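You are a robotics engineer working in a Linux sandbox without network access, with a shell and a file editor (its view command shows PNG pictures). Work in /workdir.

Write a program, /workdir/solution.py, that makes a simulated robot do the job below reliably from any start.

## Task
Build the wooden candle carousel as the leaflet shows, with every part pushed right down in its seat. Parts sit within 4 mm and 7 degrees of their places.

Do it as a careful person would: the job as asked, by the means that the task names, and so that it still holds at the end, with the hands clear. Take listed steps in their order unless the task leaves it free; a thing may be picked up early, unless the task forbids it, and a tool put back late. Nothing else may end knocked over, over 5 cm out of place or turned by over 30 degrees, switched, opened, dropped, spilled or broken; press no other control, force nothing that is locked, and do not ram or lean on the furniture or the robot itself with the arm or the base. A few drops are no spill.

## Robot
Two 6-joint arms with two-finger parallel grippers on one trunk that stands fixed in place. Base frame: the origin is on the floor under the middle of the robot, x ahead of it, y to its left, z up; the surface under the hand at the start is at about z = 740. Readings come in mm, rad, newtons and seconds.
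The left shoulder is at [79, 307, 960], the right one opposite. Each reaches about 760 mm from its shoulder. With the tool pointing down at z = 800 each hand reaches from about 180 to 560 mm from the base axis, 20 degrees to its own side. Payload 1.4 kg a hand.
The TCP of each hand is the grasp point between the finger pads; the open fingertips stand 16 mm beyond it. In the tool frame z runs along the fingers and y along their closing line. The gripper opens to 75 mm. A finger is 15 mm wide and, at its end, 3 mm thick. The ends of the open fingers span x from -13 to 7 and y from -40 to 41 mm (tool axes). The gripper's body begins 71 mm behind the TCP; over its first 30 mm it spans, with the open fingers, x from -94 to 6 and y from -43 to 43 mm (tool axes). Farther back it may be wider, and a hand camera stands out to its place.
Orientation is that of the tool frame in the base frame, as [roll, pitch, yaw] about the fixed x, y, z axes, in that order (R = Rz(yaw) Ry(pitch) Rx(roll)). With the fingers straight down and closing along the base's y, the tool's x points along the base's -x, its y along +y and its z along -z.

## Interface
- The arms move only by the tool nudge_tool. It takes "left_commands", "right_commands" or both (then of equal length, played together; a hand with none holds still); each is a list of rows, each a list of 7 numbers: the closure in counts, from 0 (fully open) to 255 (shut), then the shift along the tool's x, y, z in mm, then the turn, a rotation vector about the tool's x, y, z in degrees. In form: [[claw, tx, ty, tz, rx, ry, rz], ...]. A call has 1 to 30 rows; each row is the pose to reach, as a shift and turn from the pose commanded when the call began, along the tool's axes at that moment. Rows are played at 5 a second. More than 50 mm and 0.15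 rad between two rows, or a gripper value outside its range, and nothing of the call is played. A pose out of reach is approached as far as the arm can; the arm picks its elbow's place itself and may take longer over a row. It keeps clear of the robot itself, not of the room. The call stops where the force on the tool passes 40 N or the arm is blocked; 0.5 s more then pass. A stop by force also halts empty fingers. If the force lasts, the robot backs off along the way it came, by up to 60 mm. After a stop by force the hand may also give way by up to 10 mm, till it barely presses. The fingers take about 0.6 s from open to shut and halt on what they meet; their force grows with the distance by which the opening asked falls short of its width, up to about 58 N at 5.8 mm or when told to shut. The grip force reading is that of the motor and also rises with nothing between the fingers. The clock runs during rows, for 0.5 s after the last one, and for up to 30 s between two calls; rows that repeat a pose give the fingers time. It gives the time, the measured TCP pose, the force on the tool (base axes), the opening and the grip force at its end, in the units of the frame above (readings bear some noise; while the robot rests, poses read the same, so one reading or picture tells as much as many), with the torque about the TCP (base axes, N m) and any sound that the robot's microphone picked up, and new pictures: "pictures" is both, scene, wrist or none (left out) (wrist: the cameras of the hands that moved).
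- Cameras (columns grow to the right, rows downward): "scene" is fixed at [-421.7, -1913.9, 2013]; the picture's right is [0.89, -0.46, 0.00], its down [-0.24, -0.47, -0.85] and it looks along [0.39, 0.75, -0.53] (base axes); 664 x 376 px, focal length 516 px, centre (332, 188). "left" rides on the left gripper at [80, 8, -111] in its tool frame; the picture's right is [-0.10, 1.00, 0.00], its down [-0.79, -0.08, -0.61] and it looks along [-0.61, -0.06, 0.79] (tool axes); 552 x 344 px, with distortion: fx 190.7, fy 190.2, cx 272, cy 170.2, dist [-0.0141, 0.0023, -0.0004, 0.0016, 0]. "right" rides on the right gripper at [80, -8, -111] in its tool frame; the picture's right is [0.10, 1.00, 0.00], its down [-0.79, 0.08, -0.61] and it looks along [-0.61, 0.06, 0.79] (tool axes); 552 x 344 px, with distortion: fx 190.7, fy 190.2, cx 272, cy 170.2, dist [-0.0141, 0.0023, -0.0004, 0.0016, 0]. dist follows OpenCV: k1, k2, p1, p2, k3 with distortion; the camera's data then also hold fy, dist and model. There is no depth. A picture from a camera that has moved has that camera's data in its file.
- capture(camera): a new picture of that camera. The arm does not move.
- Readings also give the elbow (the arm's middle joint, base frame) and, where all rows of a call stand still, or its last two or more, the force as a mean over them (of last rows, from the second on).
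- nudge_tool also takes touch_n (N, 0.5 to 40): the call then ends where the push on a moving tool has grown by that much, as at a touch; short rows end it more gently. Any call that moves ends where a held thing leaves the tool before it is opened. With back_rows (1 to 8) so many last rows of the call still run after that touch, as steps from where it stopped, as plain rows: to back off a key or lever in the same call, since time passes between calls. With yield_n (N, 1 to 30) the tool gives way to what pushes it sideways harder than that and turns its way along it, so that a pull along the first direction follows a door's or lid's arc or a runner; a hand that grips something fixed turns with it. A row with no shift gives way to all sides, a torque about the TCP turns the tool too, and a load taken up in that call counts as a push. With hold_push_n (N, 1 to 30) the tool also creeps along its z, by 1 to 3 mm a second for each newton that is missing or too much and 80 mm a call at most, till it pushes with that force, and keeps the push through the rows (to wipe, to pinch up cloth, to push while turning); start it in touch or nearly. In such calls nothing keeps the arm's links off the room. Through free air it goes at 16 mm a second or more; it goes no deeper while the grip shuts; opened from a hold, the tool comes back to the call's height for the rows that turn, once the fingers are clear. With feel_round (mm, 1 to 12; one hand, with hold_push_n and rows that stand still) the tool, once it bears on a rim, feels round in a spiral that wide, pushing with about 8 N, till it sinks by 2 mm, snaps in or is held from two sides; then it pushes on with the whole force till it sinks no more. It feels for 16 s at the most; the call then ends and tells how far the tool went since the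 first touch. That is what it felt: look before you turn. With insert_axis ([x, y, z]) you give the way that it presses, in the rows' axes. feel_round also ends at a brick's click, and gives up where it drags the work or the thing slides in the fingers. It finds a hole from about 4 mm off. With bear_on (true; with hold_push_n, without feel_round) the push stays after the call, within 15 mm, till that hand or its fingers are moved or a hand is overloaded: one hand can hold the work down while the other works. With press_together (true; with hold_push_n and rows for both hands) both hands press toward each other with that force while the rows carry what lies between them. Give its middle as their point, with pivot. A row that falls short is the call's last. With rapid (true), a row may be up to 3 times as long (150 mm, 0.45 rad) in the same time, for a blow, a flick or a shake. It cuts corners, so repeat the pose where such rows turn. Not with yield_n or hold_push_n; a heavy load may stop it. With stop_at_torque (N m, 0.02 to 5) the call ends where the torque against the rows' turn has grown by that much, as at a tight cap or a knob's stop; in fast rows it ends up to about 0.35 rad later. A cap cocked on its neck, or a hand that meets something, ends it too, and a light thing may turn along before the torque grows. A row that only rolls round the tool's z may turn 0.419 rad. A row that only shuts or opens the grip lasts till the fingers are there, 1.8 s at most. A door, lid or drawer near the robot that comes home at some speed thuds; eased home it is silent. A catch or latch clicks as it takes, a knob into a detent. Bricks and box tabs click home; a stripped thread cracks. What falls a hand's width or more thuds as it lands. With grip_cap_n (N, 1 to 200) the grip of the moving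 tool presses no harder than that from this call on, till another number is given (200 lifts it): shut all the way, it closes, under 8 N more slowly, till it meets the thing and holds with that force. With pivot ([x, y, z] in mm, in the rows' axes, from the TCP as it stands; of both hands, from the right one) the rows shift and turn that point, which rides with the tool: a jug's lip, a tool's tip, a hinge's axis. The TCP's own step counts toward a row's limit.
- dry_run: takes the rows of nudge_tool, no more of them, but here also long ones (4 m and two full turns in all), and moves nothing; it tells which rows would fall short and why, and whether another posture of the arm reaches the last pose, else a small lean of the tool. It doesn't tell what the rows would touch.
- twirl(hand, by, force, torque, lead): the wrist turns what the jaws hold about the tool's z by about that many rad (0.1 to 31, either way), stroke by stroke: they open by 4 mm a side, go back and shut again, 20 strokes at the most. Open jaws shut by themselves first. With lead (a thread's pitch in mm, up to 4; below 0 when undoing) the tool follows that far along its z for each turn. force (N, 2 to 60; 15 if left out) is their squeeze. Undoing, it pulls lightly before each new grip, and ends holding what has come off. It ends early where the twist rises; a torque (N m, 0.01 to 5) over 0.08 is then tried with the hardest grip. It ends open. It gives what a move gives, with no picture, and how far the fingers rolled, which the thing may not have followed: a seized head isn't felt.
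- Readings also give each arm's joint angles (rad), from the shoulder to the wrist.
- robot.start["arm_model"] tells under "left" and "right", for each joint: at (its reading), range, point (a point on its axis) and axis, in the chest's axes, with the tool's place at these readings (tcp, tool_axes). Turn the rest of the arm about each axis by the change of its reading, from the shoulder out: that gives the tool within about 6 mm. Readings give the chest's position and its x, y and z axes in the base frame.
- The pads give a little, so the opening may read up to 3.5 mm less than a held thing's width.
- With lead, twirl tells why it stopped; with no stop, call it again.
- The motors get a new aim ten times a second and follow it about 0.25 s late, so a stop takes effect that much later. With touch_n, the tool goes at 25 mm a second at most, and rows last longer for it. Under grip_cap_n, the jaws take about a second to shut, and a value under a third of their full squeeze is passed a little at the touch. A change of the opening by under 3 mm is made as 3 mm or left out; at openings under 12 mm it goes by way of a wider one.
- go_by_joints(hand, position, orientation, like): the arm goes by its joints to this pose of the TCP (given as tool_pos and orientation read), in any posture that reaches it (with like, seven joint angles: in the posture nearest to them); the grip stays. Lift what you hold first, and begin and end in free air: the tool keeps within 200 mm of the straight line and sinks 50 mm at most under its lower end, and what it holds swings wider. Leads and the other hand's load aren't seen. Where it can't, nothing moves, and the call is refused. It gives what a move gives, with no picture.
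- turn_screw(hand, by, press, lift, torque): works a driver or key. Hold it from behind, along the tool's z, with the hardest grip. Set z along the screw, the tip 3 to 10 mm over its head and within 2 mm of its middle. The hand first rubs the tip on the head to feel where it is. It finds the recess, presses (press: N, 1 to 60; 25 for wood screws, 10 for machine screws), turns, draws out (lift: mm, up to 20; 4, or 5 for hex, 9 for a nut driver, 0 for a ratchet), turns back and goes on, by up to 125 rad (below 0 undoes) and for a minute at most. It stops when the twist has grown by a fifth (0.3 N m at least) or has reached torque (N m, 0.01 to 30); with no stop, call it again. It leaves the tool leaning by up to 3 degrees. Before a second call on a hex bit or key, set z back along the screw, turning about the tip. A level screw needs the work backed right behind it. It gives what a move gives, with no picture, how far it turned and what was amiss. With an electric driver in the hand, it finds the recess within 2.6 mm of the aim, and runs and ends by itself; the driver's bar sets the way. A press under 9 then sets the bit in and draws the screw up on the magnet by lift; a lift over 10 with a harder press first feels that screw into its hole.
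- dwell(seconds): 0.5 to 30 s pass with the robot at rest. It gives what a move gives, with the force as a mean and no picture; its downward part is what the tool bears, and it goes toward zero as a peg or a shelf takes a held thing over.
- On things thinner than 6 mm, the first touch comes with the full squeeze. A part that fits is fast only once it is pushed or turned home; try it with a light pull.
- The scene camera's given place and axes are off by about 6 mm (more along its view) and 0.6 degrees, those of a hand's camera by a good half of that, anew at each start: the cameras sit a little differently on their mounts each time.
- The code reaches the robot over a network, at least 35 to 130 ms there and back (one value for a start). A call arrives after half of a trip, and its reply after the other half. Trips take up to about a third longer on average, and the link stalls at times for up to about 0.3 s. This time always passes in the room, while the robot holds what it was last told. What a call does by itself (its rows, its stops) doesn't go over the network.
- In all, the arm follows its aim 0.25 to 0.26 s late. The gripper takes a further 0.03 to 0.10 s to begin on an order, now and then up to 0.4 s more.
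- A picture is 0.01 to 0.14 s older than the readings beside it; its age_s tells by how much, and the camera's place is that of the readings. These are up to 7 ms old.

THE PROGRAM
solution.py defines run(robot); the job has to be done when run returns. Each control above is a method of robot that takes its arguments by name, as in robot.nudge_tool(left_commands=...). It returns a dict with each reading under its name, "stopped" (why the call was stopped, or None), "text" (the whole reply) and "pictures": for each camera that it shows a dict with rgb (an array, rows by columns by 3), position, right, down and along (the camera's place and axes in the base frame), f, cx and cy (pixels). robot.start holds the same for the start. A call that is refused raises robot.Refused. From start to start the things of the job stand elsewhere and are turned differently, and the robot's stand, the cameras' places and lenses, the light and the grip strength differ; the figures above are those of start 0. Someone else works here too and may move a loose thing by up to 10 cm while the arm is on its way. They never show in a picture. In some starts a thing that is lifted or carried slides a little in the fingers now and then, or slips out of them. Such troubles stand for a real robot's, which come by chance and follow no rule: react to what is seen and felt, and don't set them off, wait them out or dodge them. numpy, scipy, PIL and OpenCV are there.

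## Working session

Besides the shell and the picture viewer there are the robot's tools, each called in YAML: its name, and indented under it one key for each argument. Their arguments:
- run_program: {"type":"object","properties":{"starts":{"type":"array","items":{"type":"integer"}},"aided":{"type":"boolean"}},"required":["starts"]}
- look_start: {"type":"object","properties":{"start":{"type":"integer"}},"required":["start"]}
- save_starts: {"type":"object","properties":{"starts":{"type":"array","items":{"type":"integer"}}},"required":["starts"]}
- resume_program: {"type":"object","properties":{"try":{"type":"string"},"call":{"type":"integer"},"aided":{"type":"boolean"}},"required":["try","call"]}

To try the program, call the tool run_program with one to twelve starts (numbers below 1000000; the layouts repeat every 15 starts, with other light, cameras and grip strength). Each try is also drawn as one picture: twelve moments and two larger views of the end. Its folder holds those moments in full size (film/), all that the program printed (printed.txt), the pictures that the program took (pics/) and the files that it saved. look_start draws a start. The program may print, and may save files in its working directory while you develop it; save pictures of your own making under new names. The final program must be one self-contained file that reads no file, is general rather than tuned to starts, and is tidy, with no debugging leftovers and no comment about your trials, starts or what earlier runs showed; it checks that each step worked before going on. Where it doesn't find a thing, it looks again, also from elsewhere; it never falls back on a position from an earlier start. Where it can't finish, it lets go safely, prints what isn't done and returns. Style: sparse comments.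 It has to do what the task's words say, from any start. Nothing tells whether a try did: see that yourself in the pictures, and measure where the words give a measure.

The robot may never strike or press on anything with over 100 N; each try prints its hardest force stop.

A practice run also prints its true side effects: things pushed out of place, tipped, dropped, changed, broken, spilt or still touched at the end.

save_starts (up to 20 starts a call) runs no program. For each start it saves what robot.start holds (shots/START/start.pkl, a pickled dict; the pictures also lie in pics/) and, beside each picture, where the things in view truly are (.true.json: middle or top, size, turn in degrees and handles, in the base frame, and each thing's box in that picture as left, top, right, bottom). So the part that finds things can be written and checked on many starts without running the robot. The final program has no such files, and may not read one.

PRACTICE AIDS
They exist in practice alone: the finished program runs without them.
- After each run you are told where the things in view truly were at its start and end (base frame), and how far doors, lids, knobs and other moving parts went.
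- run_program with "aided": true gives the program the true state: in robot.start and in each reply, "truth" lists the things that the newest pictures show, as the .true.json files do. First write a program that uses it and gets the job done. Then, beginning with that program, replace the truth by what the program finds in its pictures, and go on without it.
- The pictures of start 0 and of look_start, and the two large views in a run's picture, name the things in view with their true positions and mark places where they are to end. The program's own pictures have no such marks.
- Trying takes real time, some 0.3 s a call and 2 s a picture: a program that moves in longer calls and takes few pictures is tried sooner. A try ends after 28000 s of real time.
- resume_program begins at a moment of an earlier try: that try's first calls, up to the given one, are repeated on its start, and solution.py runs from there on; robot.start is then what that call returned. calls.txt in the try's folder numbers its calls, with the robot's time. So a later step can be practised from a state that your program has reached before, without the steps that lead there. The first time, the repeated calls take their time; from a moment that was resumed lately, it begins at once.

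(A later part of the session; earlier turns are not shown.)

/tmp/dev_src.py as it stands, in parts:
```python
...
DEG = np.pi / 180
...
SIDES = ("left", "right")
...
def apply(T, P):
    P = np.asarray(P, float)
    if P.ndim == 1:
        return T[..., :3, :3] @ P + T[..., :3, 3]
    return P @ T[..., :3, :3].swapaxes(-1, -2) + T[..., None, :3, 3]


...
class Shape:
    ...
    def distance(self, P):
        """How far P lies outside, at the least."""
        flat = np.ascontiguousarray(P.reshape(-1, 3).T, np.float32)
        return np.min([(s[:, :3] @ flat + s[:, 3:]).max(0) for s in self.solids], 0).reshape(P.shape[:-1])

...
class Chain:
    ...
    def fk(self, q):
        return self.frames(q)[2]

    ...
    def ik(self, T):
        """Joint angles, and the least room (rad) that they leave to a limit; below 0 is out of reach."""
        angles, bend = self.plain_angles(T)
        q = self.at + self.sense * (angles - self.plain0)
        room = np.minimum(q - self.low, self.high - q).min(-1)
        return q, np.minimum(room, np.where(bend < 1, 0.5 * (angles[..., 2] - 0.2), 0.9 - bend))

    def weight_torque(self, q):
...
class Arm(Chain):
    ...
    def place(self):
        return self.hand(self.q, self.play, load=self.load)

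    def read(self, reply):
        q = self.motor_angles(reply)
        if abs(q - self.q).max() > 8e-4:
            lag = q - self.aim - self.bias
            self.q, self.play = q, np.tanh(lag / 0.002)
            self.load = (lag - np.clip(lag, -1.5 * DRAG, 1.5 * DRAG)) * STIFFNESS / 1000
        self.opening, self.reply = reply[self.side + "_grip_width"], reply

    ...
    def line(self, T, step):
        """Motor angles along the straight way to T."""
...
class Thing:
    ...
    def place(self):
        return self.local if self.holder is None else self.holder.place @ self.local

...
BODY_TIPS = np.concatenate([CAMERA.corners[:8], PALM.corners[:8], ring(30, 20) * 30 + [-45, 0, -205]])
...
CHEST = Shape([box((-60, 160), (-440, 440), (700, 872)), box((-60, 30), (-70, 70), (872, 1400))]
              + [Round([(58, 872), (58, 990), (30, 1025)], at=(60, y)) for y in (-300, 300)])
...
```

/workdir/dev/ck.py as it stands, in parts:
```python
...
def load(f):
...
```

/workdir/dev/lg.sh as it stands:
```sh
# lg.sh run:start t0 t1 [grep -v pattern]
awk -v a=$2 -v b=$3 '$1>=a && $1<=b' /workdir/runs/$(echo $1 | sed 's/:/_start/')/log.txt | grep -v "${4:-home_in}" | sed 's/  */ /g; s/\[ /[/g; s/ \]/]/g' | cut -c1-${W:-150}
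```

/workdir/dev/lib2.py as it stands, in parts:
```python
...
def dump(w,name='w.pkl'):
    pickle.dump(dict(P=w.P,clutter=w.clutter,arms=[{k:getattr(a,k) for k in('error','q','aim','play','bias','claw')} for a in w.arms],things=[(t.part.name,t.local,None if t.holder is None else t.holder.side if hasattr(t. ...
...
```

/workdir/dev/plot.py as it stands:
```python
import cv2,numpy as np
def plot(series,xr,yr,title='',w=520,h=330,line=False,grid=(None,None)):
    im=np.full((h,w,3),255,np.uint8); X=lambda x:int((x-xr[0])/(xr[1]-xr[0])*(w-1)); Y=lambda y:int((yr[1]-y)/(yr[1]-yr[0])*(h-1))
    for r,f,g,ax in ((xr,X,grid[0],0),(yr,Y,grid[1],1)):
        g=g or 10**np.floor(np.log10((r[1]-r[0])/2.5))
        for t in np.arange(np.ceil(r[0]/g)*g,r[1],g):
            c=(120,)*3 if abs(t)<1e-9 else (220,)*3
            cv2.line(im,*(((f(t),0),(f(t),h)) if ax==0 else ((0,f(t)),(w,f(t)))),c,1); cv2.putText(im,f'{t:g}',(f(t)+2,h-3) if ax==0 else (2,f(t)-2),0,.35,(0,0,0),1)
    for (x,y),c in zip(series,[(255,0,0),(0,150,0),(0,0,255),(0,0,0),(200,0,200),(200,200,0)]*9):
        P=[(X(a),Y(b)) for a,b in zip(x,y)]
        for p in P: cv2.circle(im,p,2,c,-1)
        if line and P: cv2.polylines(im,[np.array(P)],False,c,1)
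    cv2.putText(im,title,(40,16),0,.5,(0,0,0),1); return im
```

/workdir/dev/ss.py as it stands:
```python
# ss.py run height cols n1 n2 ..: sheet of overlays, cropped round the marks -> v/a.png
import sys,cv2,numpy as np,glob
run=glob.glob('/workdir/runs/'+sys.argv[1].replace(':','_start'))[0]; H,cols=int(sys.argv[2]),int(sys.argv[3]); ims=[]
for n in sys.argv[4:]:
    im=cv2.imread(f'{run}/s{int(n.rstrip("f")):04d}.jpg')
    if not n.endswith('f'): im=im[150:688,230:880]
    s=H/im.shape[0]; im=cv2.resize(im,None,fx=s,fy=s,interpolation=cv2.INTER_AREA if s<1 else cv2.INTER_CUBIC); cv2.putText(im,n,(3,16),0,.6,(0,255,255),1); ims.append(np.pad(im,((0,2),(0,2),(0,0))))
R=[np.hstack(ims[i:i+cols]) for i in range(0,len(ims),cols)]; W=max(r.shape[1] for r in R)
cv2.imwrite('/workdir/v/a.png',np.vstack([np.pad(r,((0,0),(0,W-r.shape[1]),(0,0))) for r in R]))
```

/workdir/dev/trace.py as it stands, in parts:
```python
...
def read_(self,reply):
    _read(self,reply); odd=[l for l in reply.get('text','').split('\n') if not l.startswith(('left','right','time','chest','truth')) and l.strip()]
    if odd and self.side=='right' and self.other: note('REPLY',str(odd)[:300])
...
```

```bash
cd /workdir; sed -i "s/'chest','truth')) and l.strip()/'chest','truth','stops so far')) and l.strip()/" dev/trace.py; F='home_in\|## ck\|homed\|sunk\| seen \|stops so far: ., the hardest at .. N.]'; sh dev/lg.sh 034:4 1922 1980 "$F" | head -30; echo -----; sh dev/lg.sh 034:5 500 900 "$F" | head -120
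```

```text
1924.7 see#228 v363 rack 0.76 vane 0.28 pill 0.43
1924.7 look for vane [528.6 -75.6 730.5]
1924.7 found 0 0.43 [615.1 -150.7 754.8]
1942.2 see#229 v364 vane 0.29
1942.2 found 1 0.67 [577.4 -85.6 747.2]
1942.2 see#230 v364 vane 0.63
1942.2 TROUBLE Trouble('a thing had to be looked for')
1959.7 see#231 v365 base 0.68 cros 0.69 pill 0.60 pill 0.49 turn 0.61 cand 0.67 hub 0.55 vane 0.51 vane 0.66 vane 0.62 vane 0.77 tree 0.65
1971.3 see#232 v366 base 0.70 cros 0.69 turn 0.77 cand 0.64 cand 0.61 hub 0.58 vane 0.50 vane 0.72 vane 0.65 vane 0.73 tree 0.69 tree 0.54
1975.2 END cpu 334
-----
 514.0 see#52 v105 rack 0.70 pill 0.45 pill 0.58 cand 0.79 cand 0.77
 515.8 see#53 v106 rack 0.54 pill 0.37 pill 0.56 cand 0.80 cand 0.82
 536.3 at grasp [1.4 2.6 -4.1 -0.6 -0.2 -0.5]
 538.7 width 16.6 of 17.1
 540.2 see#54 v107 pill* 0.45
 540.2 in hand [2. 3. -4.9 2.3 -0.9 -0.9] 16.6
 540.2 seat pillar [324.1 -56.9 746.1] 0.1
 544.0 see#55 v108 base 0.53 pill* 0.45 spin 0.68 turn 0.73 tree 0.73 tree 0.82
 545.9 lookout 5478 43 c4.5 hid 0.0 d289 el42 az81
 551.5 see#56 v109,110 base 0.56 pill* 0.50
 562.2 see#57 v111,112 base 0.57 pill* 0.51
 572.5 touch [11.8 4.8 1.9] [-1.1 -0.9 0.4] Fz 2.1 w 16.6
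 574.1 slid [11. 2.4 1.7] [-1.5 -0.8 -0.4] Fz 2.0 w 16.6
 577.7 see#58 v113,114 base 0.57 pill* 0.50
 577.7 entered? [13.4 3.7 1.8] [-0. -0.1 -1.] Fz 2.3 w 16.6
 589.2 see#59 v115,116 base 0.55 pill* 0.48
 599.8 touch [9.9 3.1 1.9] [-1.8 -0.6 -0.8] Fz 2.3 w 16.6
 601.4 slid [10.3 0. 1.8] [-2. -0.5 -1.1] Fz 4.4 w 16.6
 604.9 see#60 v117,118 base 0.56 pill* 0.49
 604.9 entered? [13.6 1.2 1.7] [-1.2 0.1 -1.3] Fz 0.8 w 16.6
 616.4 see#61 v119,120 base 0.57 pill* 0.45
 626.8 touch [7.3 2.5 1.7] [-2.5 -0.3 -0.1] Fz 3.1 w 16.6
 628.4 slid [7.1 -0.2 1.5] [-1.8 0. -0.7] Fz 5.1 w 16.6
 631.9 see#62 v121,122 base 0.58 pill* 0.43
 631.9 entered? [10.2 2.8 2.] [-0.4 -0.1 -0.7] Fz 2.4 w 16.6
 643.1 see#63 v123,124 base 0.58 pill* 0.44
 653.5 touch [11.7 2.8 1.7] [-0.6 -0.4 -1.3] Fz 2.5 w 16.6
 655.0 slid [11.1 0.7 2.] [-1.5 -0.7 -1.4] Fz 3.5 w 16.6
 658.6 see#64 v125,126 base 0.59 pill* 0.45
 658.6 entered? [17.4 3.6 2.] [-3. -1.4 -0.9] Fz 2.0 w 16.6
 670.1 see#65 v127,128 base 0.59 pill* 0.46
 680.5 see#66 v129,130 base 0.57 pill* 0.45
 690.9 touch [9.5 1.4 2.2] [-2. -0.5 -1.2] Fz 2.3 w 16.6
 692.4 slid [9.2 -0.5 2.2] [-1.9 -0.2 -1.5] Fz 5.0 w 16.6
 696.0 see#67 v131,132 base 0.61 pill* 0.46
 696.0 entered? [12.4 0.9 1.9] [-2.2 -0.5 -1.6] Fz 1.7 w 16.6
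 707.5 see#68 v133,134 base 0.58 pill* 0.43
 718.0 touch [10.2 2.3 2.2] [-1. -0. -0.7] Fz 2.0 w 16.6
 719.6 slid [8.5 0.2 1.8] [-1.5 -0.9 -0.8] Fz 3.8 w 16.6
 723.1 see#69 v135,136 base 0.61 pill* 0.44
 723.1 entered? [8.5 0.9 1.8] [-1.6 -0.9 -1.] Fz 1.1 w 16.6
 734.9 see#70 v137,138 base 0.60 pill* 0.44
 745.4 touch [4.3 2.3 1.4] [-1.5 -1.2 -0.6] Fz 1.9 w 16.6
 746.9 slid [4. 0.1 1.7] [-1.6 -0.8 -0.9] Fz 5.2 w 16.6
 750.5 see#71 v139,140 base 0.63 pill* 0.43
 750.5 entered? [6.5 1.4 -0.3] [-0.3 -0.1 -13.9] Fz 1.8 w 16.6
 762.9 see#72 v141,142 base 0.58 pill* 0.39
 773.4 touch [7.3 -0.7 0.2] [-1.5 -0.7 -0.1] Fz 1.6 w 16.6
 775.0 slid [6.9 -2.8 -0.2] [-1.1 0.1 -0.9] Fz 4.8 w 16.6
 778.3 see#73 v143,144 base 0.60 pill* 0.40
 778.3 entered? [12.9 0.1 -0.1] [-2.7 -1.5 -0.7] Fz 1.5 w 16.6
 780.0 TROUBLE Trouble("the hole wasn't found")
 781.6 see#74 v145 pill* 0.35
 783.1 seat pillar [324.7 -56.7 745.5] 0.5
 789.2 see#75 v146 base 0.56 pill* 0.42 spin 0.76 turn 0.70 tree 0.70 tree 0.75 tree 0.42
 791.5 lookout 5482 40 c4.4 hid 0.0 d253 el52 az95
 796.4 see#76 v147,148 base 0.58 pill* 0.41
 807.8 see#77 v149,150 base 0.64 pill* 0.44
 819.1 touch [0.4 -3.7 6.7] [0.8 0.6 -0.2] Fz -0.5 w 16.6
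 820.7 slid [-1.2 -6.1 1.3] [1.2 1.1 -0.2] Fz -0.2 w 16.6
 824.0 see#78 v151,152 base 0.64 pill* 0.47
 824.0 entered? [-2.2 -9.3 1.9] [0.6 1.8 -0.] Fz -0.6 w 16.6
 836.0 see#79 v153,154 base 0.63 pill* 0.44
 846.5 touch [-0.8 -5.1 5.3] [1.1 0.6 0.2] Fz -1.0 w 16.6
 848.1 slid [-1.2 -7.4 1.9] [1.2 1.6 -0.3] Fz 0.2 w 16.6
 851.5 see#80 v155,156 base 0.64 pill* 0.47
 851.5 entered? [-1.9 -8.7 1.7] [0. 2.2 -0.7] Fz 0.3 w 16.6
 862.9 see#81 v157,158 base 0.64 pill* 0.44
 873.1 touch [-1.8 -3.9 5.2] [0.8 0.2 -0.4] Fz -0.7 w 16.6
 874.6 slid [-2.4 -5.7 2.1] [1. 1.3 -0.2] Fz 0.4 w 16.6
 878.0 see#82 v159,160 base 0.64 pill* 0.46
 878.0 entered? [-2. -5.9 1.6] [-0.7 1.3 -0.8] Fz 0.5 w 16.6
 889.5 see#83 v161,162 base 0.64 pill* 0.47
 899.7 touch [1. -1.9 5.] [0.5 0.4 -0.] Fz -0.7 w 16.6
```

```bash
cd /workdir; sh dev/lg.sh 034:5 540 580 'zzz' | head -30; cat dev/zz.py; python3 dev/ss.py 034:5 380 3 53 54 56 57 58 77
```

```text
 540.2 see#54 v107 pill* 0.45
 540.2 in hand [2. 3. -4.9 2.3 -0.9 -0.9] 16.6
 540.2 seat pillar [324.1 -56.9 746.1] 0.1
 544.0 see#55 v108 base 0.53 pill* 0.45 spin 0.68 turn 0.73 tree 0.73 tree 0.82
 545.9 lookout 5478 43 c4.5 hid 0.0 d289 el42 az81
 551.5 see#56 v109,110 base 0.56 pill* 0.50
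 562.2 home_in 8 [0. -0. 0. 6.7 1.1 0.] -2.86
 562.2 homed [7.1 2.4 2.3] [-0.5 -0.7 -0.3] Fz 0.2 w 16.6
 562.2 see#57 v111,112 base 0.57 pill* 0.51
 562.2 seen [6.7 2.1 2.4] [-0.1 -0.4 0.4] Fz 0.2 w 16.6
 571.3 home_in 8 [0. -0. 0. 6. 1.6 0.] -2.44
 571.3 homed [6.5 1.6 2.3] [-0.1 -0.3 0.3] Fz 0.5 w 16.6
 572.5 touch [11.8 4.8 1.9] [-1.1 -0.9 0.4] Fz 2.1 w 16.6
 574.1 slid [11. 2.4 1.7] [-1.5 -0.8 -0.4] Fz 2.0 w 16.6
 577.7 see#58 v113,114 base 0.57 pill* 0.50
 577.7 entered? [13.4 3.7 1.8] [-0. -0.1 -1.] Fz 2.3 w 16.6
# zz.py run view x y half ...: zooms of raw pictures (upside down as in overlays) with overlay of the state after -> v/a.png
import sys,cv2,numpy as np,glob
run=glob.glob('/workdir/runs/'+sys.argv[1].replace(':','_start'))[0]; x,y,h=map(int,sys.argv[2:5]); ims=[]
for n in sys.argv[5:]:
    im=cv2.imread(f'{run}/s{int(n):04d}.jpg')[y-h:y+h,x-h:x+h]; im=cv2.resize(im,(480,480),interpolation=cv2.INTER_CUBIC); cv2.putText(im,n,(3,16),0,.6,(0,255,255),1); ims.append(im)
ims+=[ims[0]*0]*(-len(ims)%3)
cv2.imwrite('/workdir/v/a.png',np.vstack([np.hstack(ims[i:i+3]) for i in range(0,len(ims),3)]))
```

View /workdir/v/a.png

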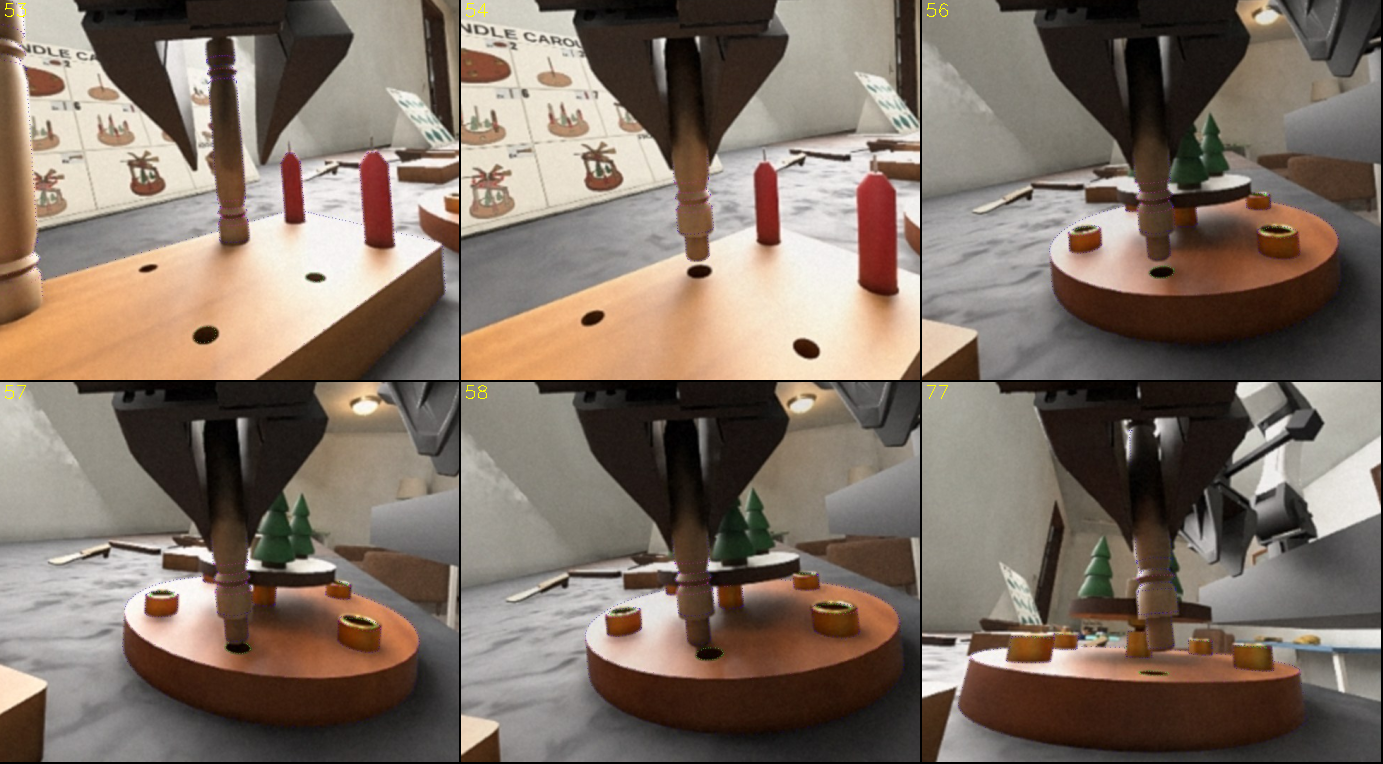

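```bash
cd /workdir; ls runs/034_start5 | grep -v '^[svh][0-9]\|^ck' ; awk '$0~/ 55[0-9]\.| 56[0-3]\./' runs/034_start5/calls.txt | cut -c1-260 | head -24; cat > /tmp/a.py <<'E'
exec(open('/workdir/dev/ck.py').read())
for n in (110,112,114,116,118,120):
    j=load('/workdir/runs/034_start5/v%04d.pkl'%n); a=j.a
    print(n,a.side,a.q/DEG,'aim-q',(a.aim-a.q)/DEG,'bias',a.bias/DEG,'slack',round(float(a.ik(a.fk(a.q))[1]),2),a.place[:3,3], 'chest',CHEST.distance(apply(a.fk(a.q),BODY_TIPS)).min())
E
OMP_NUM_THREADS=1 python3 /tmp/a.py
```

```text
110 left [ 48.9  24.5 130.  -27.8  67.8 -15.7] aim-q [ 0.6 -2.3 -0.1  1.4  1.3  0.6] bias [-0.3  1.   0.1 -0.7 -0.2 -0.1] slack 0.79 [326.5 -61.  823.7] chest 95.72272
112 left [ 45.8  27.9 124.1 -21.5  61.8 -12.6] aim-q [ 0.3 -2.9  0.1  3.5  1.   0.1] bias [-0.3  1.2 -0.1 -0.9 -0.3 -0.1] slack 0.86 [335.1 -63.3 818.3] chest 104.388275
114 left [ 49.   27.5 128.7 -31.3  67.5 -15.6] aim-q [ 0.5 -1.4  0.2  1.8  0.5 -0.1] bias [-0.3  1.2 -0.1 -0.9 -0.3 -0.1] slack 0.81 [333.4 -70.4 818.2] chest 96.5708
116 left [ 44.9  27.8 128.7 -30.2  60.4 -11. ] aim-q [ 0.2 -2.6  0.1  2.6  0.3  0.1] bias [-0.3  1.2 -0.1 -1.  -0.3 -0.1] slack 0.81 [333.3 -59.6 817.8] chest 101.63132
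118 left [ 48.6  28.4 131.9 -39.2  65.7 -14.2] aim-q [ 0.4 -1.5  0.4  1.9  0.5 -0. ] bias [-0.3  1.2 -0.1 -1.  -0.3 -0.1] slack 0.75 [330.1 -71.4 817.6] chest 92.96483
120 left [ 44.6  28.4 130.9 -35.8  59.5  -9.6] aim-q [ 0.3 -2.6  0.1  2.7  0.3  0. ] bias [-0.3  1.2 -0.1 -1.1 -0.3 -0. ] slack 0.77 [334.2 -59.  818.1] chest 100.61359
```

```bash
cd /workdir; ls runs/034_start5 | grep -v '^[svh][0-9]\|^ck'; head -c 600 runs/034_start5/calls.txt; echo; grep -n ' 55[0-9]\.\| 56[0-3]\.' runs/034_start5/calls.txt | tr -s ' ' | cut -c1-260 | head -24;  sh dev/lg.sh 034:5 470 515 'zzz' | tail -12
```

```text
calls.txt
film
film.png
log.txt
pics
printed.txt
solution.py
start.pkl
1 0.1 s capture
2 0.1 s capture
3 2.3 s nudge_tool
4 4.8 s nudge_tool
5 8.4 s nudge_tool
6 8.4 s capture
7 10.6 s nudge_tool
8 10.7 s capture
9 12.8 s nudge_tool
10 12.9 s capture
11 15.1 s nudge_tool
12 15.1 s capture
13 17.7 s nudge_tool
14 17.7 s capture
15 21.3 s nudge_tool
16 21.4 s capture
17 23.5 s nudge_tool
18 23.6 s capture
19 25.5 s nudge_tool
20 25.6 s capture
21 28.8 s nudge_tool
22 28.8 s capture
23 31.6 s nudge_tool
24 31.6 s capture
25 33.8 s nudge_tool
26 33.9 s capture
27 36.0 s nudge_tool
28 36.1 s capture
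29 38.3 s nudge_tool
30 38.4 s capture
31 43.4 s nudge_tool
32 46.7 s
355:355 551.5 s nudge_tool
356:356 551.6 s capture
357:357 551.8 s capture
358:358 553.4 s nudge_tool
359:359 554.5 s nudge_tool
360:360 555.4 s nudge_tool
361:361 556.4 s nudge_tool
362:362 557.3 s nudge_tool
363:363 558.3 s nudge_tool
364:364 559.2 s nudge_tool
365:365 560.2 s nudge_tool
366:366 561.1 s nudge_tool
367:367 562.2 s nudge_tool
368:368 562.3 s capture
369:369 562.3 s capture
370:370 563.7 s nudge_tool
 488.6 turned turntable -8.02 0.54
 488.6 see#49 v99,100 base 0.69 tree* 0.67 spin 0.48 turn 0.73 tree 0.79 tree 0.66
 488.6 entered? [0.1 -0.2 -7.1] [-3.4 3.7 8.1] Fz -0.1 w 18.0
 491.1 pressed [0.3 0.9 -1.3] [-0.3 0.3 0.2] Fz 2.8 w 18.0
 492.1 see#50 v101,102 base 0.68 tree* 0.70 spin 0.74 turn 0.78 tree 0.76 tree 0.65
 492.1 eased [0.6 -0.1 0.3] [-0.7 0.9 -2.] Fz 0.0 w 18.0
 496.1 see#51 v103,104 base 0.71 spin 0.68 turn 0.75 tree 0.76 tree 0.73 tree 0.71
 496.1 released [0.5 -0.3 0.5] [-0.5 0.7 -2.] Fz -6.1 w 37.0
 496.1 ## ck 7 cpu 114 real 926 rss 222 350
 496.1 direct left c0.8 w17 at [-1. -1. 62.] tilt 53->52 from [464. 63. 750.] to [324. -57. 746.]
 496.1 grasp pillar left c0.8 w17 at [-1. -1. 62.] tilt 53->52 from [464. 63. 750.] to [324. -57. 746.]
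 514.0 see#52 v105 rack 0.70 pill 0.45 pill 0.58 cand 0.79 cand 0.77
```

```bash
cd /workdir; cat dev/plot.py | head -30; cat > /tmp/a.py <<'E'
exec(open('/workdir/dev/ck.py').read())
import glob
out={}
for s in (0,1,3,4,5,6,7,8):
    fs=sorted(glob.glob('/workdir/runs/034_start%d/v*.pkl'%s)); j=load(fs[0]); rows=[]
    for f in fs:
        D,side=pickle.load(open(f,'rb'))[:2]; k=SIDES.index(side); a=D['arms'][k]
        rows.append(np.r_[k,D['time'],a['q'],a['aim'],a['bias'],j.arms[k].weight_torque(a['q'])])
    out[s]=np.array(rows)
pickle.dump(out,open('/tmp/lags.pkl','wb'))
W,H=230,170
im=np.full((6*H,8*W,3),255,np.uint8)
for c,(s,R) in enumerate(out.items()):
    for jn in range(6):
        tq=R[:,20+jn]; lag=(R[:,2+jn]-R[:,8+jn])/DEG; allt=np.concatenate([r[:,20+jn] for r in out.values()]); lo,hi=allt.min()-1e-3,allt.max()+1e-3
        if jn==0: tq=R[:,1]; lo,hi=0,2000
        for y in range(-3,4): cv2.line(im,(c*W,int(jn*H+H/2-y*H/7)),(c*W+W-8,int(jn*H+H/2-y*H/7)),(200,200,200) if y else (0,0,0),1)
        for t,l,k in zip(tq,lag,R[:,0]): cv2.circle(im,(int(c*W+(t-lo)/(hi-lo)*(W-10)),int(jn*H+H/2-np.clip(l,-3.4,3.4)*H/7)),1,(255,0,0) if k else (0,0,255),-1)
        cv2.putText(im,f's{s} j{jn} {lo:.1f}..{hi:.1f}',(c*W,jn*H+10),0,.35,(0,0,0),1)
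cv2.imwrite('/workdir/v/a.png',im)
E
OMP_NUM_THREADS=1 python3 /tmp/a.py
```

```text
(no output)
```

View /workdir/v/a.png

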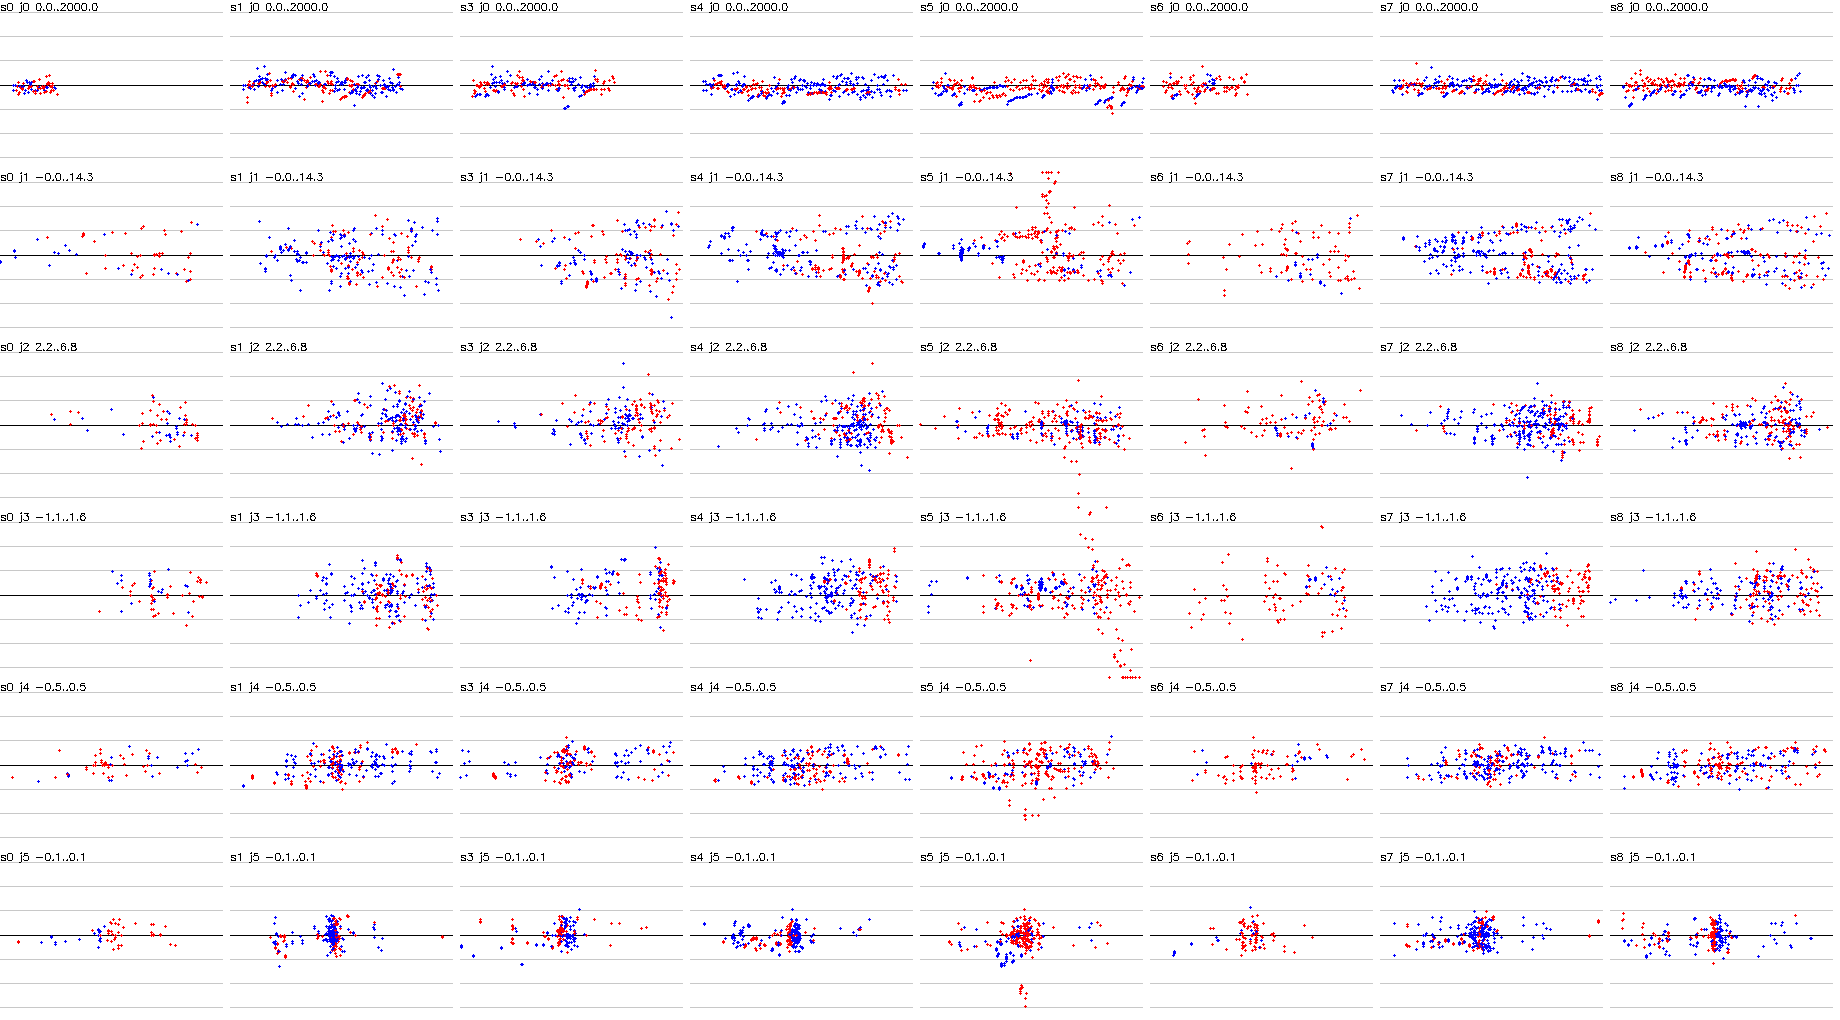

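```bash
cd /workdir; cat > /tmp/a.py <<'E'
import pickle,numpy as np
np.set_printoptions(suppress=True,linewidth=200,precision=1)
R=pickle.load(open('/tmp/lags.pkl','rb'))[5]; D=np.pi/180
for r in R:
    if r[0]==0 and (440<r[1]<640 or 770<r[1]<860): print(r[1],r[2:8]/D,'lag',(r[2:8]-r[8:14])/D,'bias',r[14:20]/D)
E
python3 /tmp/a.py; python3 - <<'E'
import cv2,numpy as np
ims=[cv2.imread('/workdir/runs/034_start5/'+n) for n in ('h0057.jpg','h0077.jpg','s0055.jpg','s0052.jpg')]
cv2.imwrite('/workdir/v/a.png',cv2.resize(np.vstack([np.hstack(ims[:2]),np.hstack(ims[2:])]),None,fx=.7,fy=.7,interpolation=cv2.INTER_AREA))
E
```

```text
446.4 [ 10.3  62.4  39.   80.2 103.9 -81.4] lag [-0.2 -0.2 -0.7  0.5 -0.6  0.5] bias [ 0.   0.1 -0.1  0.4 -0.   0. ]
447.8 [ 10.3  63.   48.4  69.9 103.9 -81.4] lag [-0.1 -0.6 -0.4  0.6 -0.6  0.1] bias [ 0.   0.1 -0.   0.3 -0.   0. ]
462.5 [  9.5  62.3  50.6  68.6 105.1 -82.3] lag [-0.   0.9  1.  -0.7  0.   0.1] bias [ 0.   0.1  0.1  0.1 -0.   0. ]
469.5 [ 75.3  55.   43.5  76.4 105.  -95.7] lag [-0.1 -0.5 -0.3  0.  -0.5 -0.1] bias [ 0.1  0.1  0.   0.3 -0.   0. ]
475.1 [ 73.3  55.1  54.   64.7 104.1 -97. ] lag [ 0.3  0.1 -0.   0.2  0.8  0.6] bias [0.1 0.1 0.1 0.1 0.1 0.1]
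477.1 [ 72.7  44.7  76.3  43.3 102.3 -97.8] lag [ 0.3  1.3 -0.9  0.9  0.8  0.3] bias [ 0.1  0.2 -0.   0.2  0.2  0.1]
488.6 [ 72.8  55.6  57.2  61.  101.  -94.6] lag [-0.   0.  -0.   0.1  0.1  0. ] bias [ 0.1  0.2 -0.   0.2  0.2  0.1]
492.1 [  74.2   54.6   60.6   58.6  104.8 -101.8] lag [-0.1  0.1 -0.2  0.3  0.4  0.1] bias [ 0.1  0.2 -0.   0.2  0.2  0.1]
496.1 [  74.9   53.2   58.7   62.2  104.9 -101.4] lag [-0.7  2.   1.9 -2.7 -0.3 -0.9] bias [-0.1  0.3  0.1  0.   0.2  0.1]
514.0 [ 27.9   1.  137.4 -12.8  81.5  -5.9] lag [-0.1  3.4  0.6 -2.9 -0.  -0.5] bias [-0.1  0.5  0.3 -0.1  0.   0. ]
515.8 [ 29.2  23.3 133.2 -31.1  82.   -5.1] lag [-0.4  2.4  0.3 -2.3 -1.  -0.4] bias [-0.2  0.6  0.2 -0.3  0.   0. ]
540.2 [ 30.   26.9 121.  -18.6  82.8  -4.7] lag [-0.2  3.6  0.3 -2.6 -0.1  0.1] bias [-0.2  0.9  0.  -0.6 -0.   0. ]
544.0 [ 44.7   4.2 134.7 -11.7  64.9 -18.1] lag [-0.7  2.   0.5 -2.4  0.1  0.2] bias [-0.2  0.9  0.2 -0.6 -0.1 -0. ]
551.5 [ 48.9  24.5 130.  -27.8  67.8 -15.7] lag [-0.6  2.3  0.1 -1.4 -1.3 -0.6] bias [-0.3  1.   0.1 -0.7 -0.2 -0.1]
562.2 [ 45.8  27.9 124.1 -21.5  61.8 -12.6] lag [-0.3  2.9 -0.1 -3.5 -1.  -0.1] bias [-0.3  1.2 -0.1 -0.9 -0.3 -0.1]
577.7 [ 49.   27.5 128.7 -31.3  67.5 -15.6] lag [-0.5  1.4 -0.2 -1.8 -0.5  0.1] bias [-0.3  1.2 -0.1 -0.9 -0.3 -0.1]
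589.2 [ 44.9  27.8 128.7 -30.2  60.4 -11. ] lag [-0.2  2.6 -0.1 -2.6 -0.3 -0.1] bias [-0.3  1.2 -0.1 -1.  -0.3 -0.1]
604.9 [ 48.6  28.4 131.9 -39.2  65.7 -14.2] lag [-0.4  1.5 -0.4 -1.9 -0.5  0. ] bias [-0.3  1.2 -0.1 -1.  -0.3 -0.1]
616.4 [ 44.6  28.4 130.9 -35.8  59.5  -9.6] lag [-0.3  2.6 -0.1 -2.7 -0.3 -0. ] bias [-0.3  1.2 -0.1 -1.1 -0.3 -0. ]
631.9 [ 48.2  28.9 133.6 -43.3  65.5 -13.9] lag [-0.6  1.7 -0.1 -2.9 -0.6  0.1] bias [-0.3  1.2 -0.1 -1.1 -0.3 -0. ]
778.3 [ 52.   35.6 142.8 -73.3  79.3  -3.1] lag [-0.4  2.5 -0.6 -3.5 -0.3  0. ] bias [-0.3  2.  -0.5 -2.1 -0.3  0. ]
781.6 [ 51.8  35.5 142.8 -73.2  79.4  -3.1] lag [ 0.1  0.1 -0.  -0.1  0.2 -0. ] bias [-0.3  2.2 -0.5 -2.3 -0.3  0. ]
789.2 [ 45.8   1.7 153.  -44.5  68.8  -8.4] lag [ 0.3  0.8 -0.2 -0.7  0.9  0.5] bias [-0.2  1.9 -0.4 -2.  -0.1  0. ]
796.4 [ 47.9  24.2 142.4 -52.8  68.2  -9.5] lag [-0.1 -0.8  0.9  0.5  0.9  0.5] bias [-0.1  1.7 -0.2 -1.9  0.   0.1]
807.8 [ 36.1  37.9 126.1 -44.4  26.8 -20.2] lag [ 0.2 -0.5 -0.1  0.5  0.1  0.2] bias [-0.1  1.6 -0.1 -1.7  0.1  0.2]
824.0 [ 37.9  35.2 126.6 -34.3  28.5 -32.7] lag [-0.2  0.7 -0.2  0.4 -0.1 -0.4] bias [-0.1  1.5 -0.1 -1.6  0.2  0.1]
836.0 [ 35.2  38.8 123.4 -39.2  22.7 -25.3] lag [ 0.1 -0.7 -0.1  0.6  0.2 -0.1] bias [-0.1  1.3 -0.1 -1.4  0.2  0. ]
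851.5 [ 37.4  35.8 125.7 -33.3  26.8 -33.9] lag [-0.2  0.9 -0.  -0.8 -0.1 -0.1] bias [-0.1  1.3 -0.1 -1.4  0.2  0. ]
```

View /workdir/v/a.png

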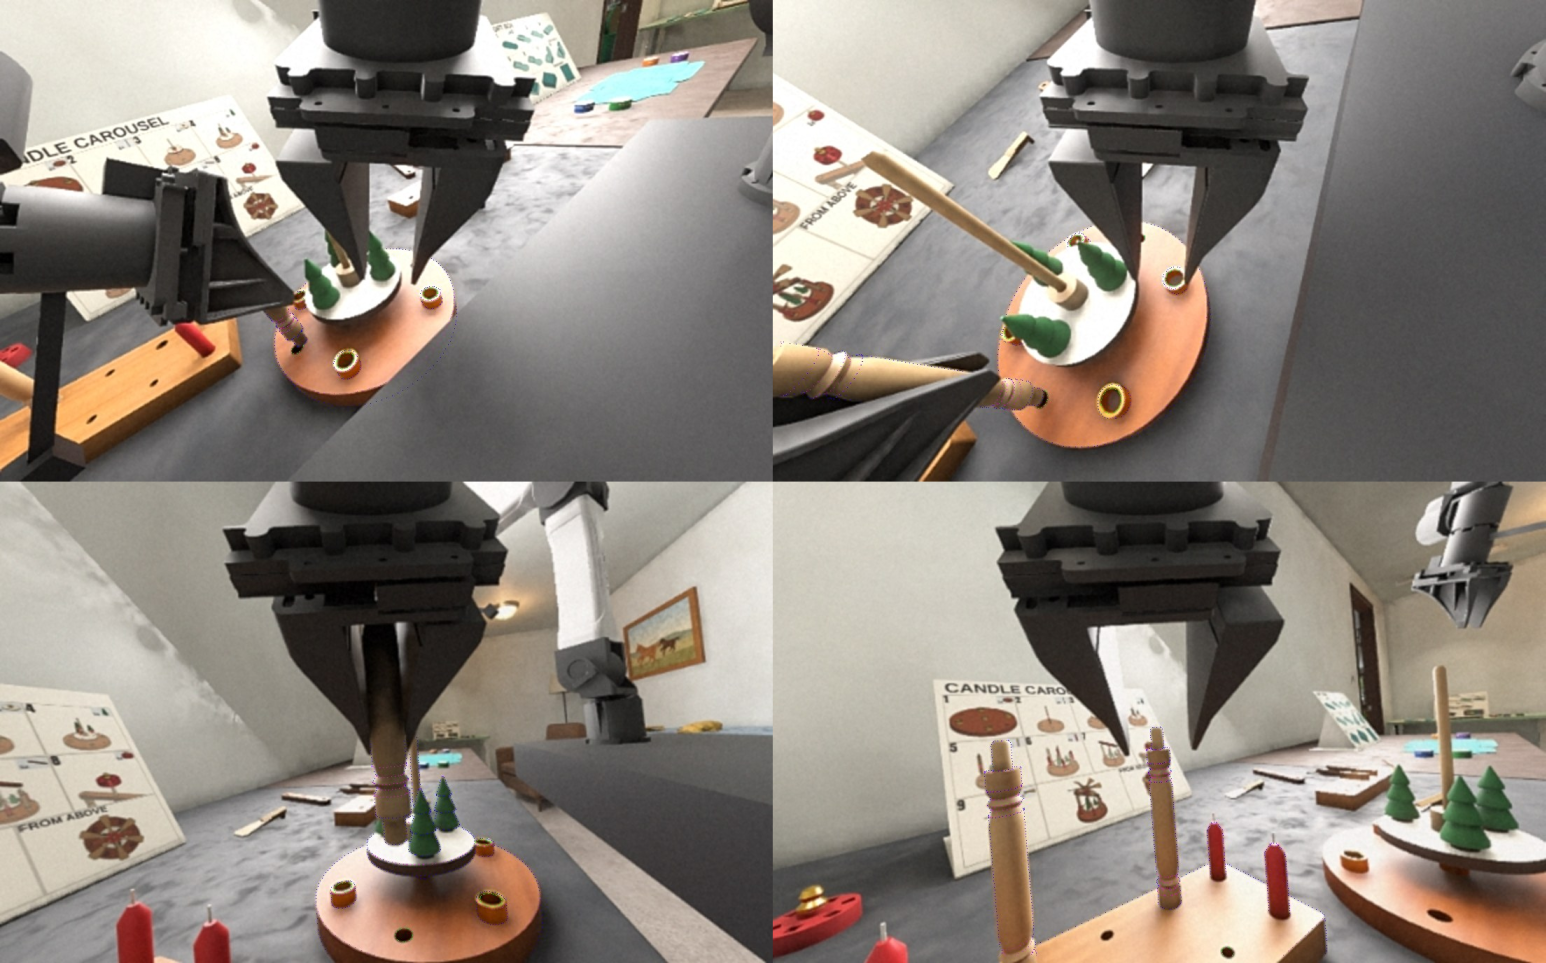

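```bash
cd /workdir; F='home_in\|## ck\|homed\|sunk\| seen \|stops so far: ., the hardest at .. N.]\|touch\|slid\|lookout'; W=130 sh dev/lg.sh 034:5 1020 1560 "$F" | grep -v 'entered\|base 0.[567]. pill\* 0.[345].$' | head -90
```

```text
1024.3 see#95 v183 base 0.65 pill* 0.40 cand 0.83
1032.4 see#96 v184 rack 0.52 base 0.65 pill 0.20 spin 0.61 cand 0.71
1032.4 look for pillar [318.9 24. 755.4]
1032.4 found 0 0.38 [342.4 -16.4 750.7]
1041.2 see#97 v185 pill 0.20
1041.2 found 1 0.36 [336.3 -76.1 816.3]
1050.8 see#98 v186 pill 0.16
1067.0 see#99 v187 pill 0.10
1067.0 forgotten
1067.0 TROUBLE Trouble('a thing had to be looked for')
1073.7 direct left c0.8 w17 at [-0. -2. 62.] tilt 52->53 from [475. 167. 750.] to [325. -57. 746.]
1073.7 grasp pillar left c0.8 w17 at [-0. -2. 62.] tilt 52->53 from [475. 167. 750.] to [325. -57. 746.]
1086.5 see#100 v188 rack 0.67 pill 0.47 cand 0.50 cand 0.69
1088.1 see#101 v189 rack 0.70 pill 0.51 cand 0.67 cand 0.72
1097.7 at grasp [-0.1 0.2 -0.2 -0. 0.4 0.1]
1100.0 width 16.6 of 17.4
1101.6 see#102 v190 pill* 0.43
1101.6 in hand [-0. 1.2 -1.4 2.4 1.3 -0.] 16.6
1101.6 seat pillar [324.7 -56.8 745.7] 0.0
1105.7 see#103 v191 base 0.52 pill* 0.39 spin 0.71 turn 0.69 tree 0.70 tree 0.86
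1127.0 pressed [0.5 -0.3 1.2] [-0.1 0.2 -0.2] Fz 10.4 w 16.6
1128.2 eased [-0.4 0.6 2.] [0.7 -0.1 -0.1] Fz 0.5 w 16.6
1131.0 pressed [1. -1.9 1.1] [-0.6 0.1 0.1] Fz 7.2 w 16.6
1132.3 eased [-0.5 0.1 1.9] [1.4 0.7 -0.1] Fz -0.5 w 16.6
1136.3 see#109 v202,203 base 0.57 pill 0.41
1136.3 released [0.5 0.6 1.2] [0.8 0.4 -0.2] Fz -5.9 w 34.6
1216.4 direct none
1216.4 fetch left c15.2 w17 at [13. 0. 59.] tilt 7->8 from [524. 359. 749.] to [354. 450. 749.]
1216.4 grasp pillar left c15.2 w17 at [13. 0. 59.] tilt 7->8 from [524. 359. 749.] to [354. 450. 749.]
1240.8 see#110 v226 pill 0.40
1242.5 see#111 v227 pill 0.39
1249.3 at grasp [0.2 0.1 -0. -0.1 0.1 -0.]
1251.5 width 17.2 of 17.1
1253.1 see#112 v228 pill* 0.28
1253.1 in hand [-0.1 0.1 -1.3 -0. -2.2 -0.7] 17.2
1253.1 set down pillar [353.8 449.7 748.9] -4.0
1259.0 see#113 v229 pill* 0.30
1267.2 see#114 v230 pill 0.44
1267.2 direct none
1267.2 fetch left c15.0 w17 at [12. 3. 91.] tilt 16->10 from [363. 451. 749.] to [378. 442. 749.]
1267.2 grasp pillar left c15.0 w17 at [12. 3. 91.] tilt 16->10 from [363. 451. 749.] to [378. 442. 749.]
1271.8 see#115 v231 pill 0.43
1273.5 see#116 v232 pill 0.46
1286.1 at grasp [0.2 -0. -1. -0.2 -0.1 -0.2]
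1288.2 width 17.3 of 17.3
1289.8 see#117 v233 pill* 0.28
1289.8 in hand [2.1 0.6 -0.6 0. -0.5 -1.] 17.2
1289.8 set down pillar [377.9 442. 748.9] -4.0
1292.0 see#118 v234 pill* 0.30
1300.2 see#119 v235 pill 0.46
1300.2 direct none
1300.2 fetch left c15.5 w17 at [12. 3. 59.] tilt 10->8 from [375. 439. 749.] to [363. 359. 749.]
1300.2 grasp pillar left c15.5 w17 at [12. 3. 59.] tilt 10->8 from [375. 439. 749.] to [363. 359. 749.]
1304.7 see#120 v236 pill 0.45
1306.5 see#121 v237 pill 0.40
1311.3 at grasp [-0.2 -0.6 0.1 -0.2 -0.1 -0.1]
1313.5 width 17.3 of 17.3
1315.0 see#122 v238 pill* 0.32
1315.0 in hand [0.6 0.2 0.7 0.4 -1.3 -0.3] 17.3
1315.0 set down pillar [363. 358.9 748.9] -4.0
1317.3 see#123 v239 pill* 0.33
1325.6 see#124 v240 pill 0.43
1325.6 direct none
1325.6 fetch left c16.2 w17 at [13. 3. 61.] tilt 3->6 from [359. 359. 749.] to [384. 351. 749.]
1325.6 grasp pillar left c16.2 w17 at [13. 3. 61.] tilt 3->6 from [359. 359. 749.] to [384. 351. 749.]
1331.0 see#125 v241 pill 0.48
1332.8 see#126 v242 pill 0.46
1336.9 at grasp [-0.3 0.5 -0.2 -0.1 -0. -0.2]
1339.2 width 17.2 of 17.3
1340.8 see#127 v243 pill* 0.29
1340.8 in hand [0.7 0.3 0.5 -0.6 -0.3 -1.2] 17.2
1340.8 set down pillar [384. 350.8 748.9] -4.0
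1343.2 see#128 v244 pill* 0.32
1351.5 see#129 v245 rack 0.61 pill 0.46
1351.5 direct none
1351.5 fetch left c15.4 w17 at [12. 3. 59.] tilt 10->10 from [379. 351. 749.] to [321. 90. 749.]
1351.5 grasp pillar left c15.4 w17 at [12. 3. 59.] tilt 10->10 from [379. 351. 749.] to [321. 90. 749.]
1356.6 see#130 v246 pill 0.45
1358.4 see#131 v247 pill 0.41
1364.2 at grasp [0.2 -0.1 0.2 -0.5 -0. -0.2]
1366.6 width 17.3 of 17.3
1368.1 see#132 v248 pill* 0.30
1368.1 in hand [1.4 0.5 0.4 0.2 -1.4 -1.2] 17.3
1368.1 set down pillar [321.2 90.3 748.9] -3.9
1374.8 see#133 v249 rack 0.74 pill* 0.32 pill 0.44
1383.2 see#134 v250 rack 0.73 pill 0.43 cand 0.73
1383.2 direct left c6.3 w17 at [10. 3. 85.] tilt 31->60 from [320. 92. 749.] to [320. -212. 746.]
1383.2 grasp pillar left c6.3 w17 at [10. 3. 85.] tilt 31->60 from [320. 92. 749.] to [320. -212. 746.]
1391.3 see#135 v251 rack 0.71 pill 0.46
1393.1 see#136 v252 rack 0.72 pill 0.44 cand 0.69
```

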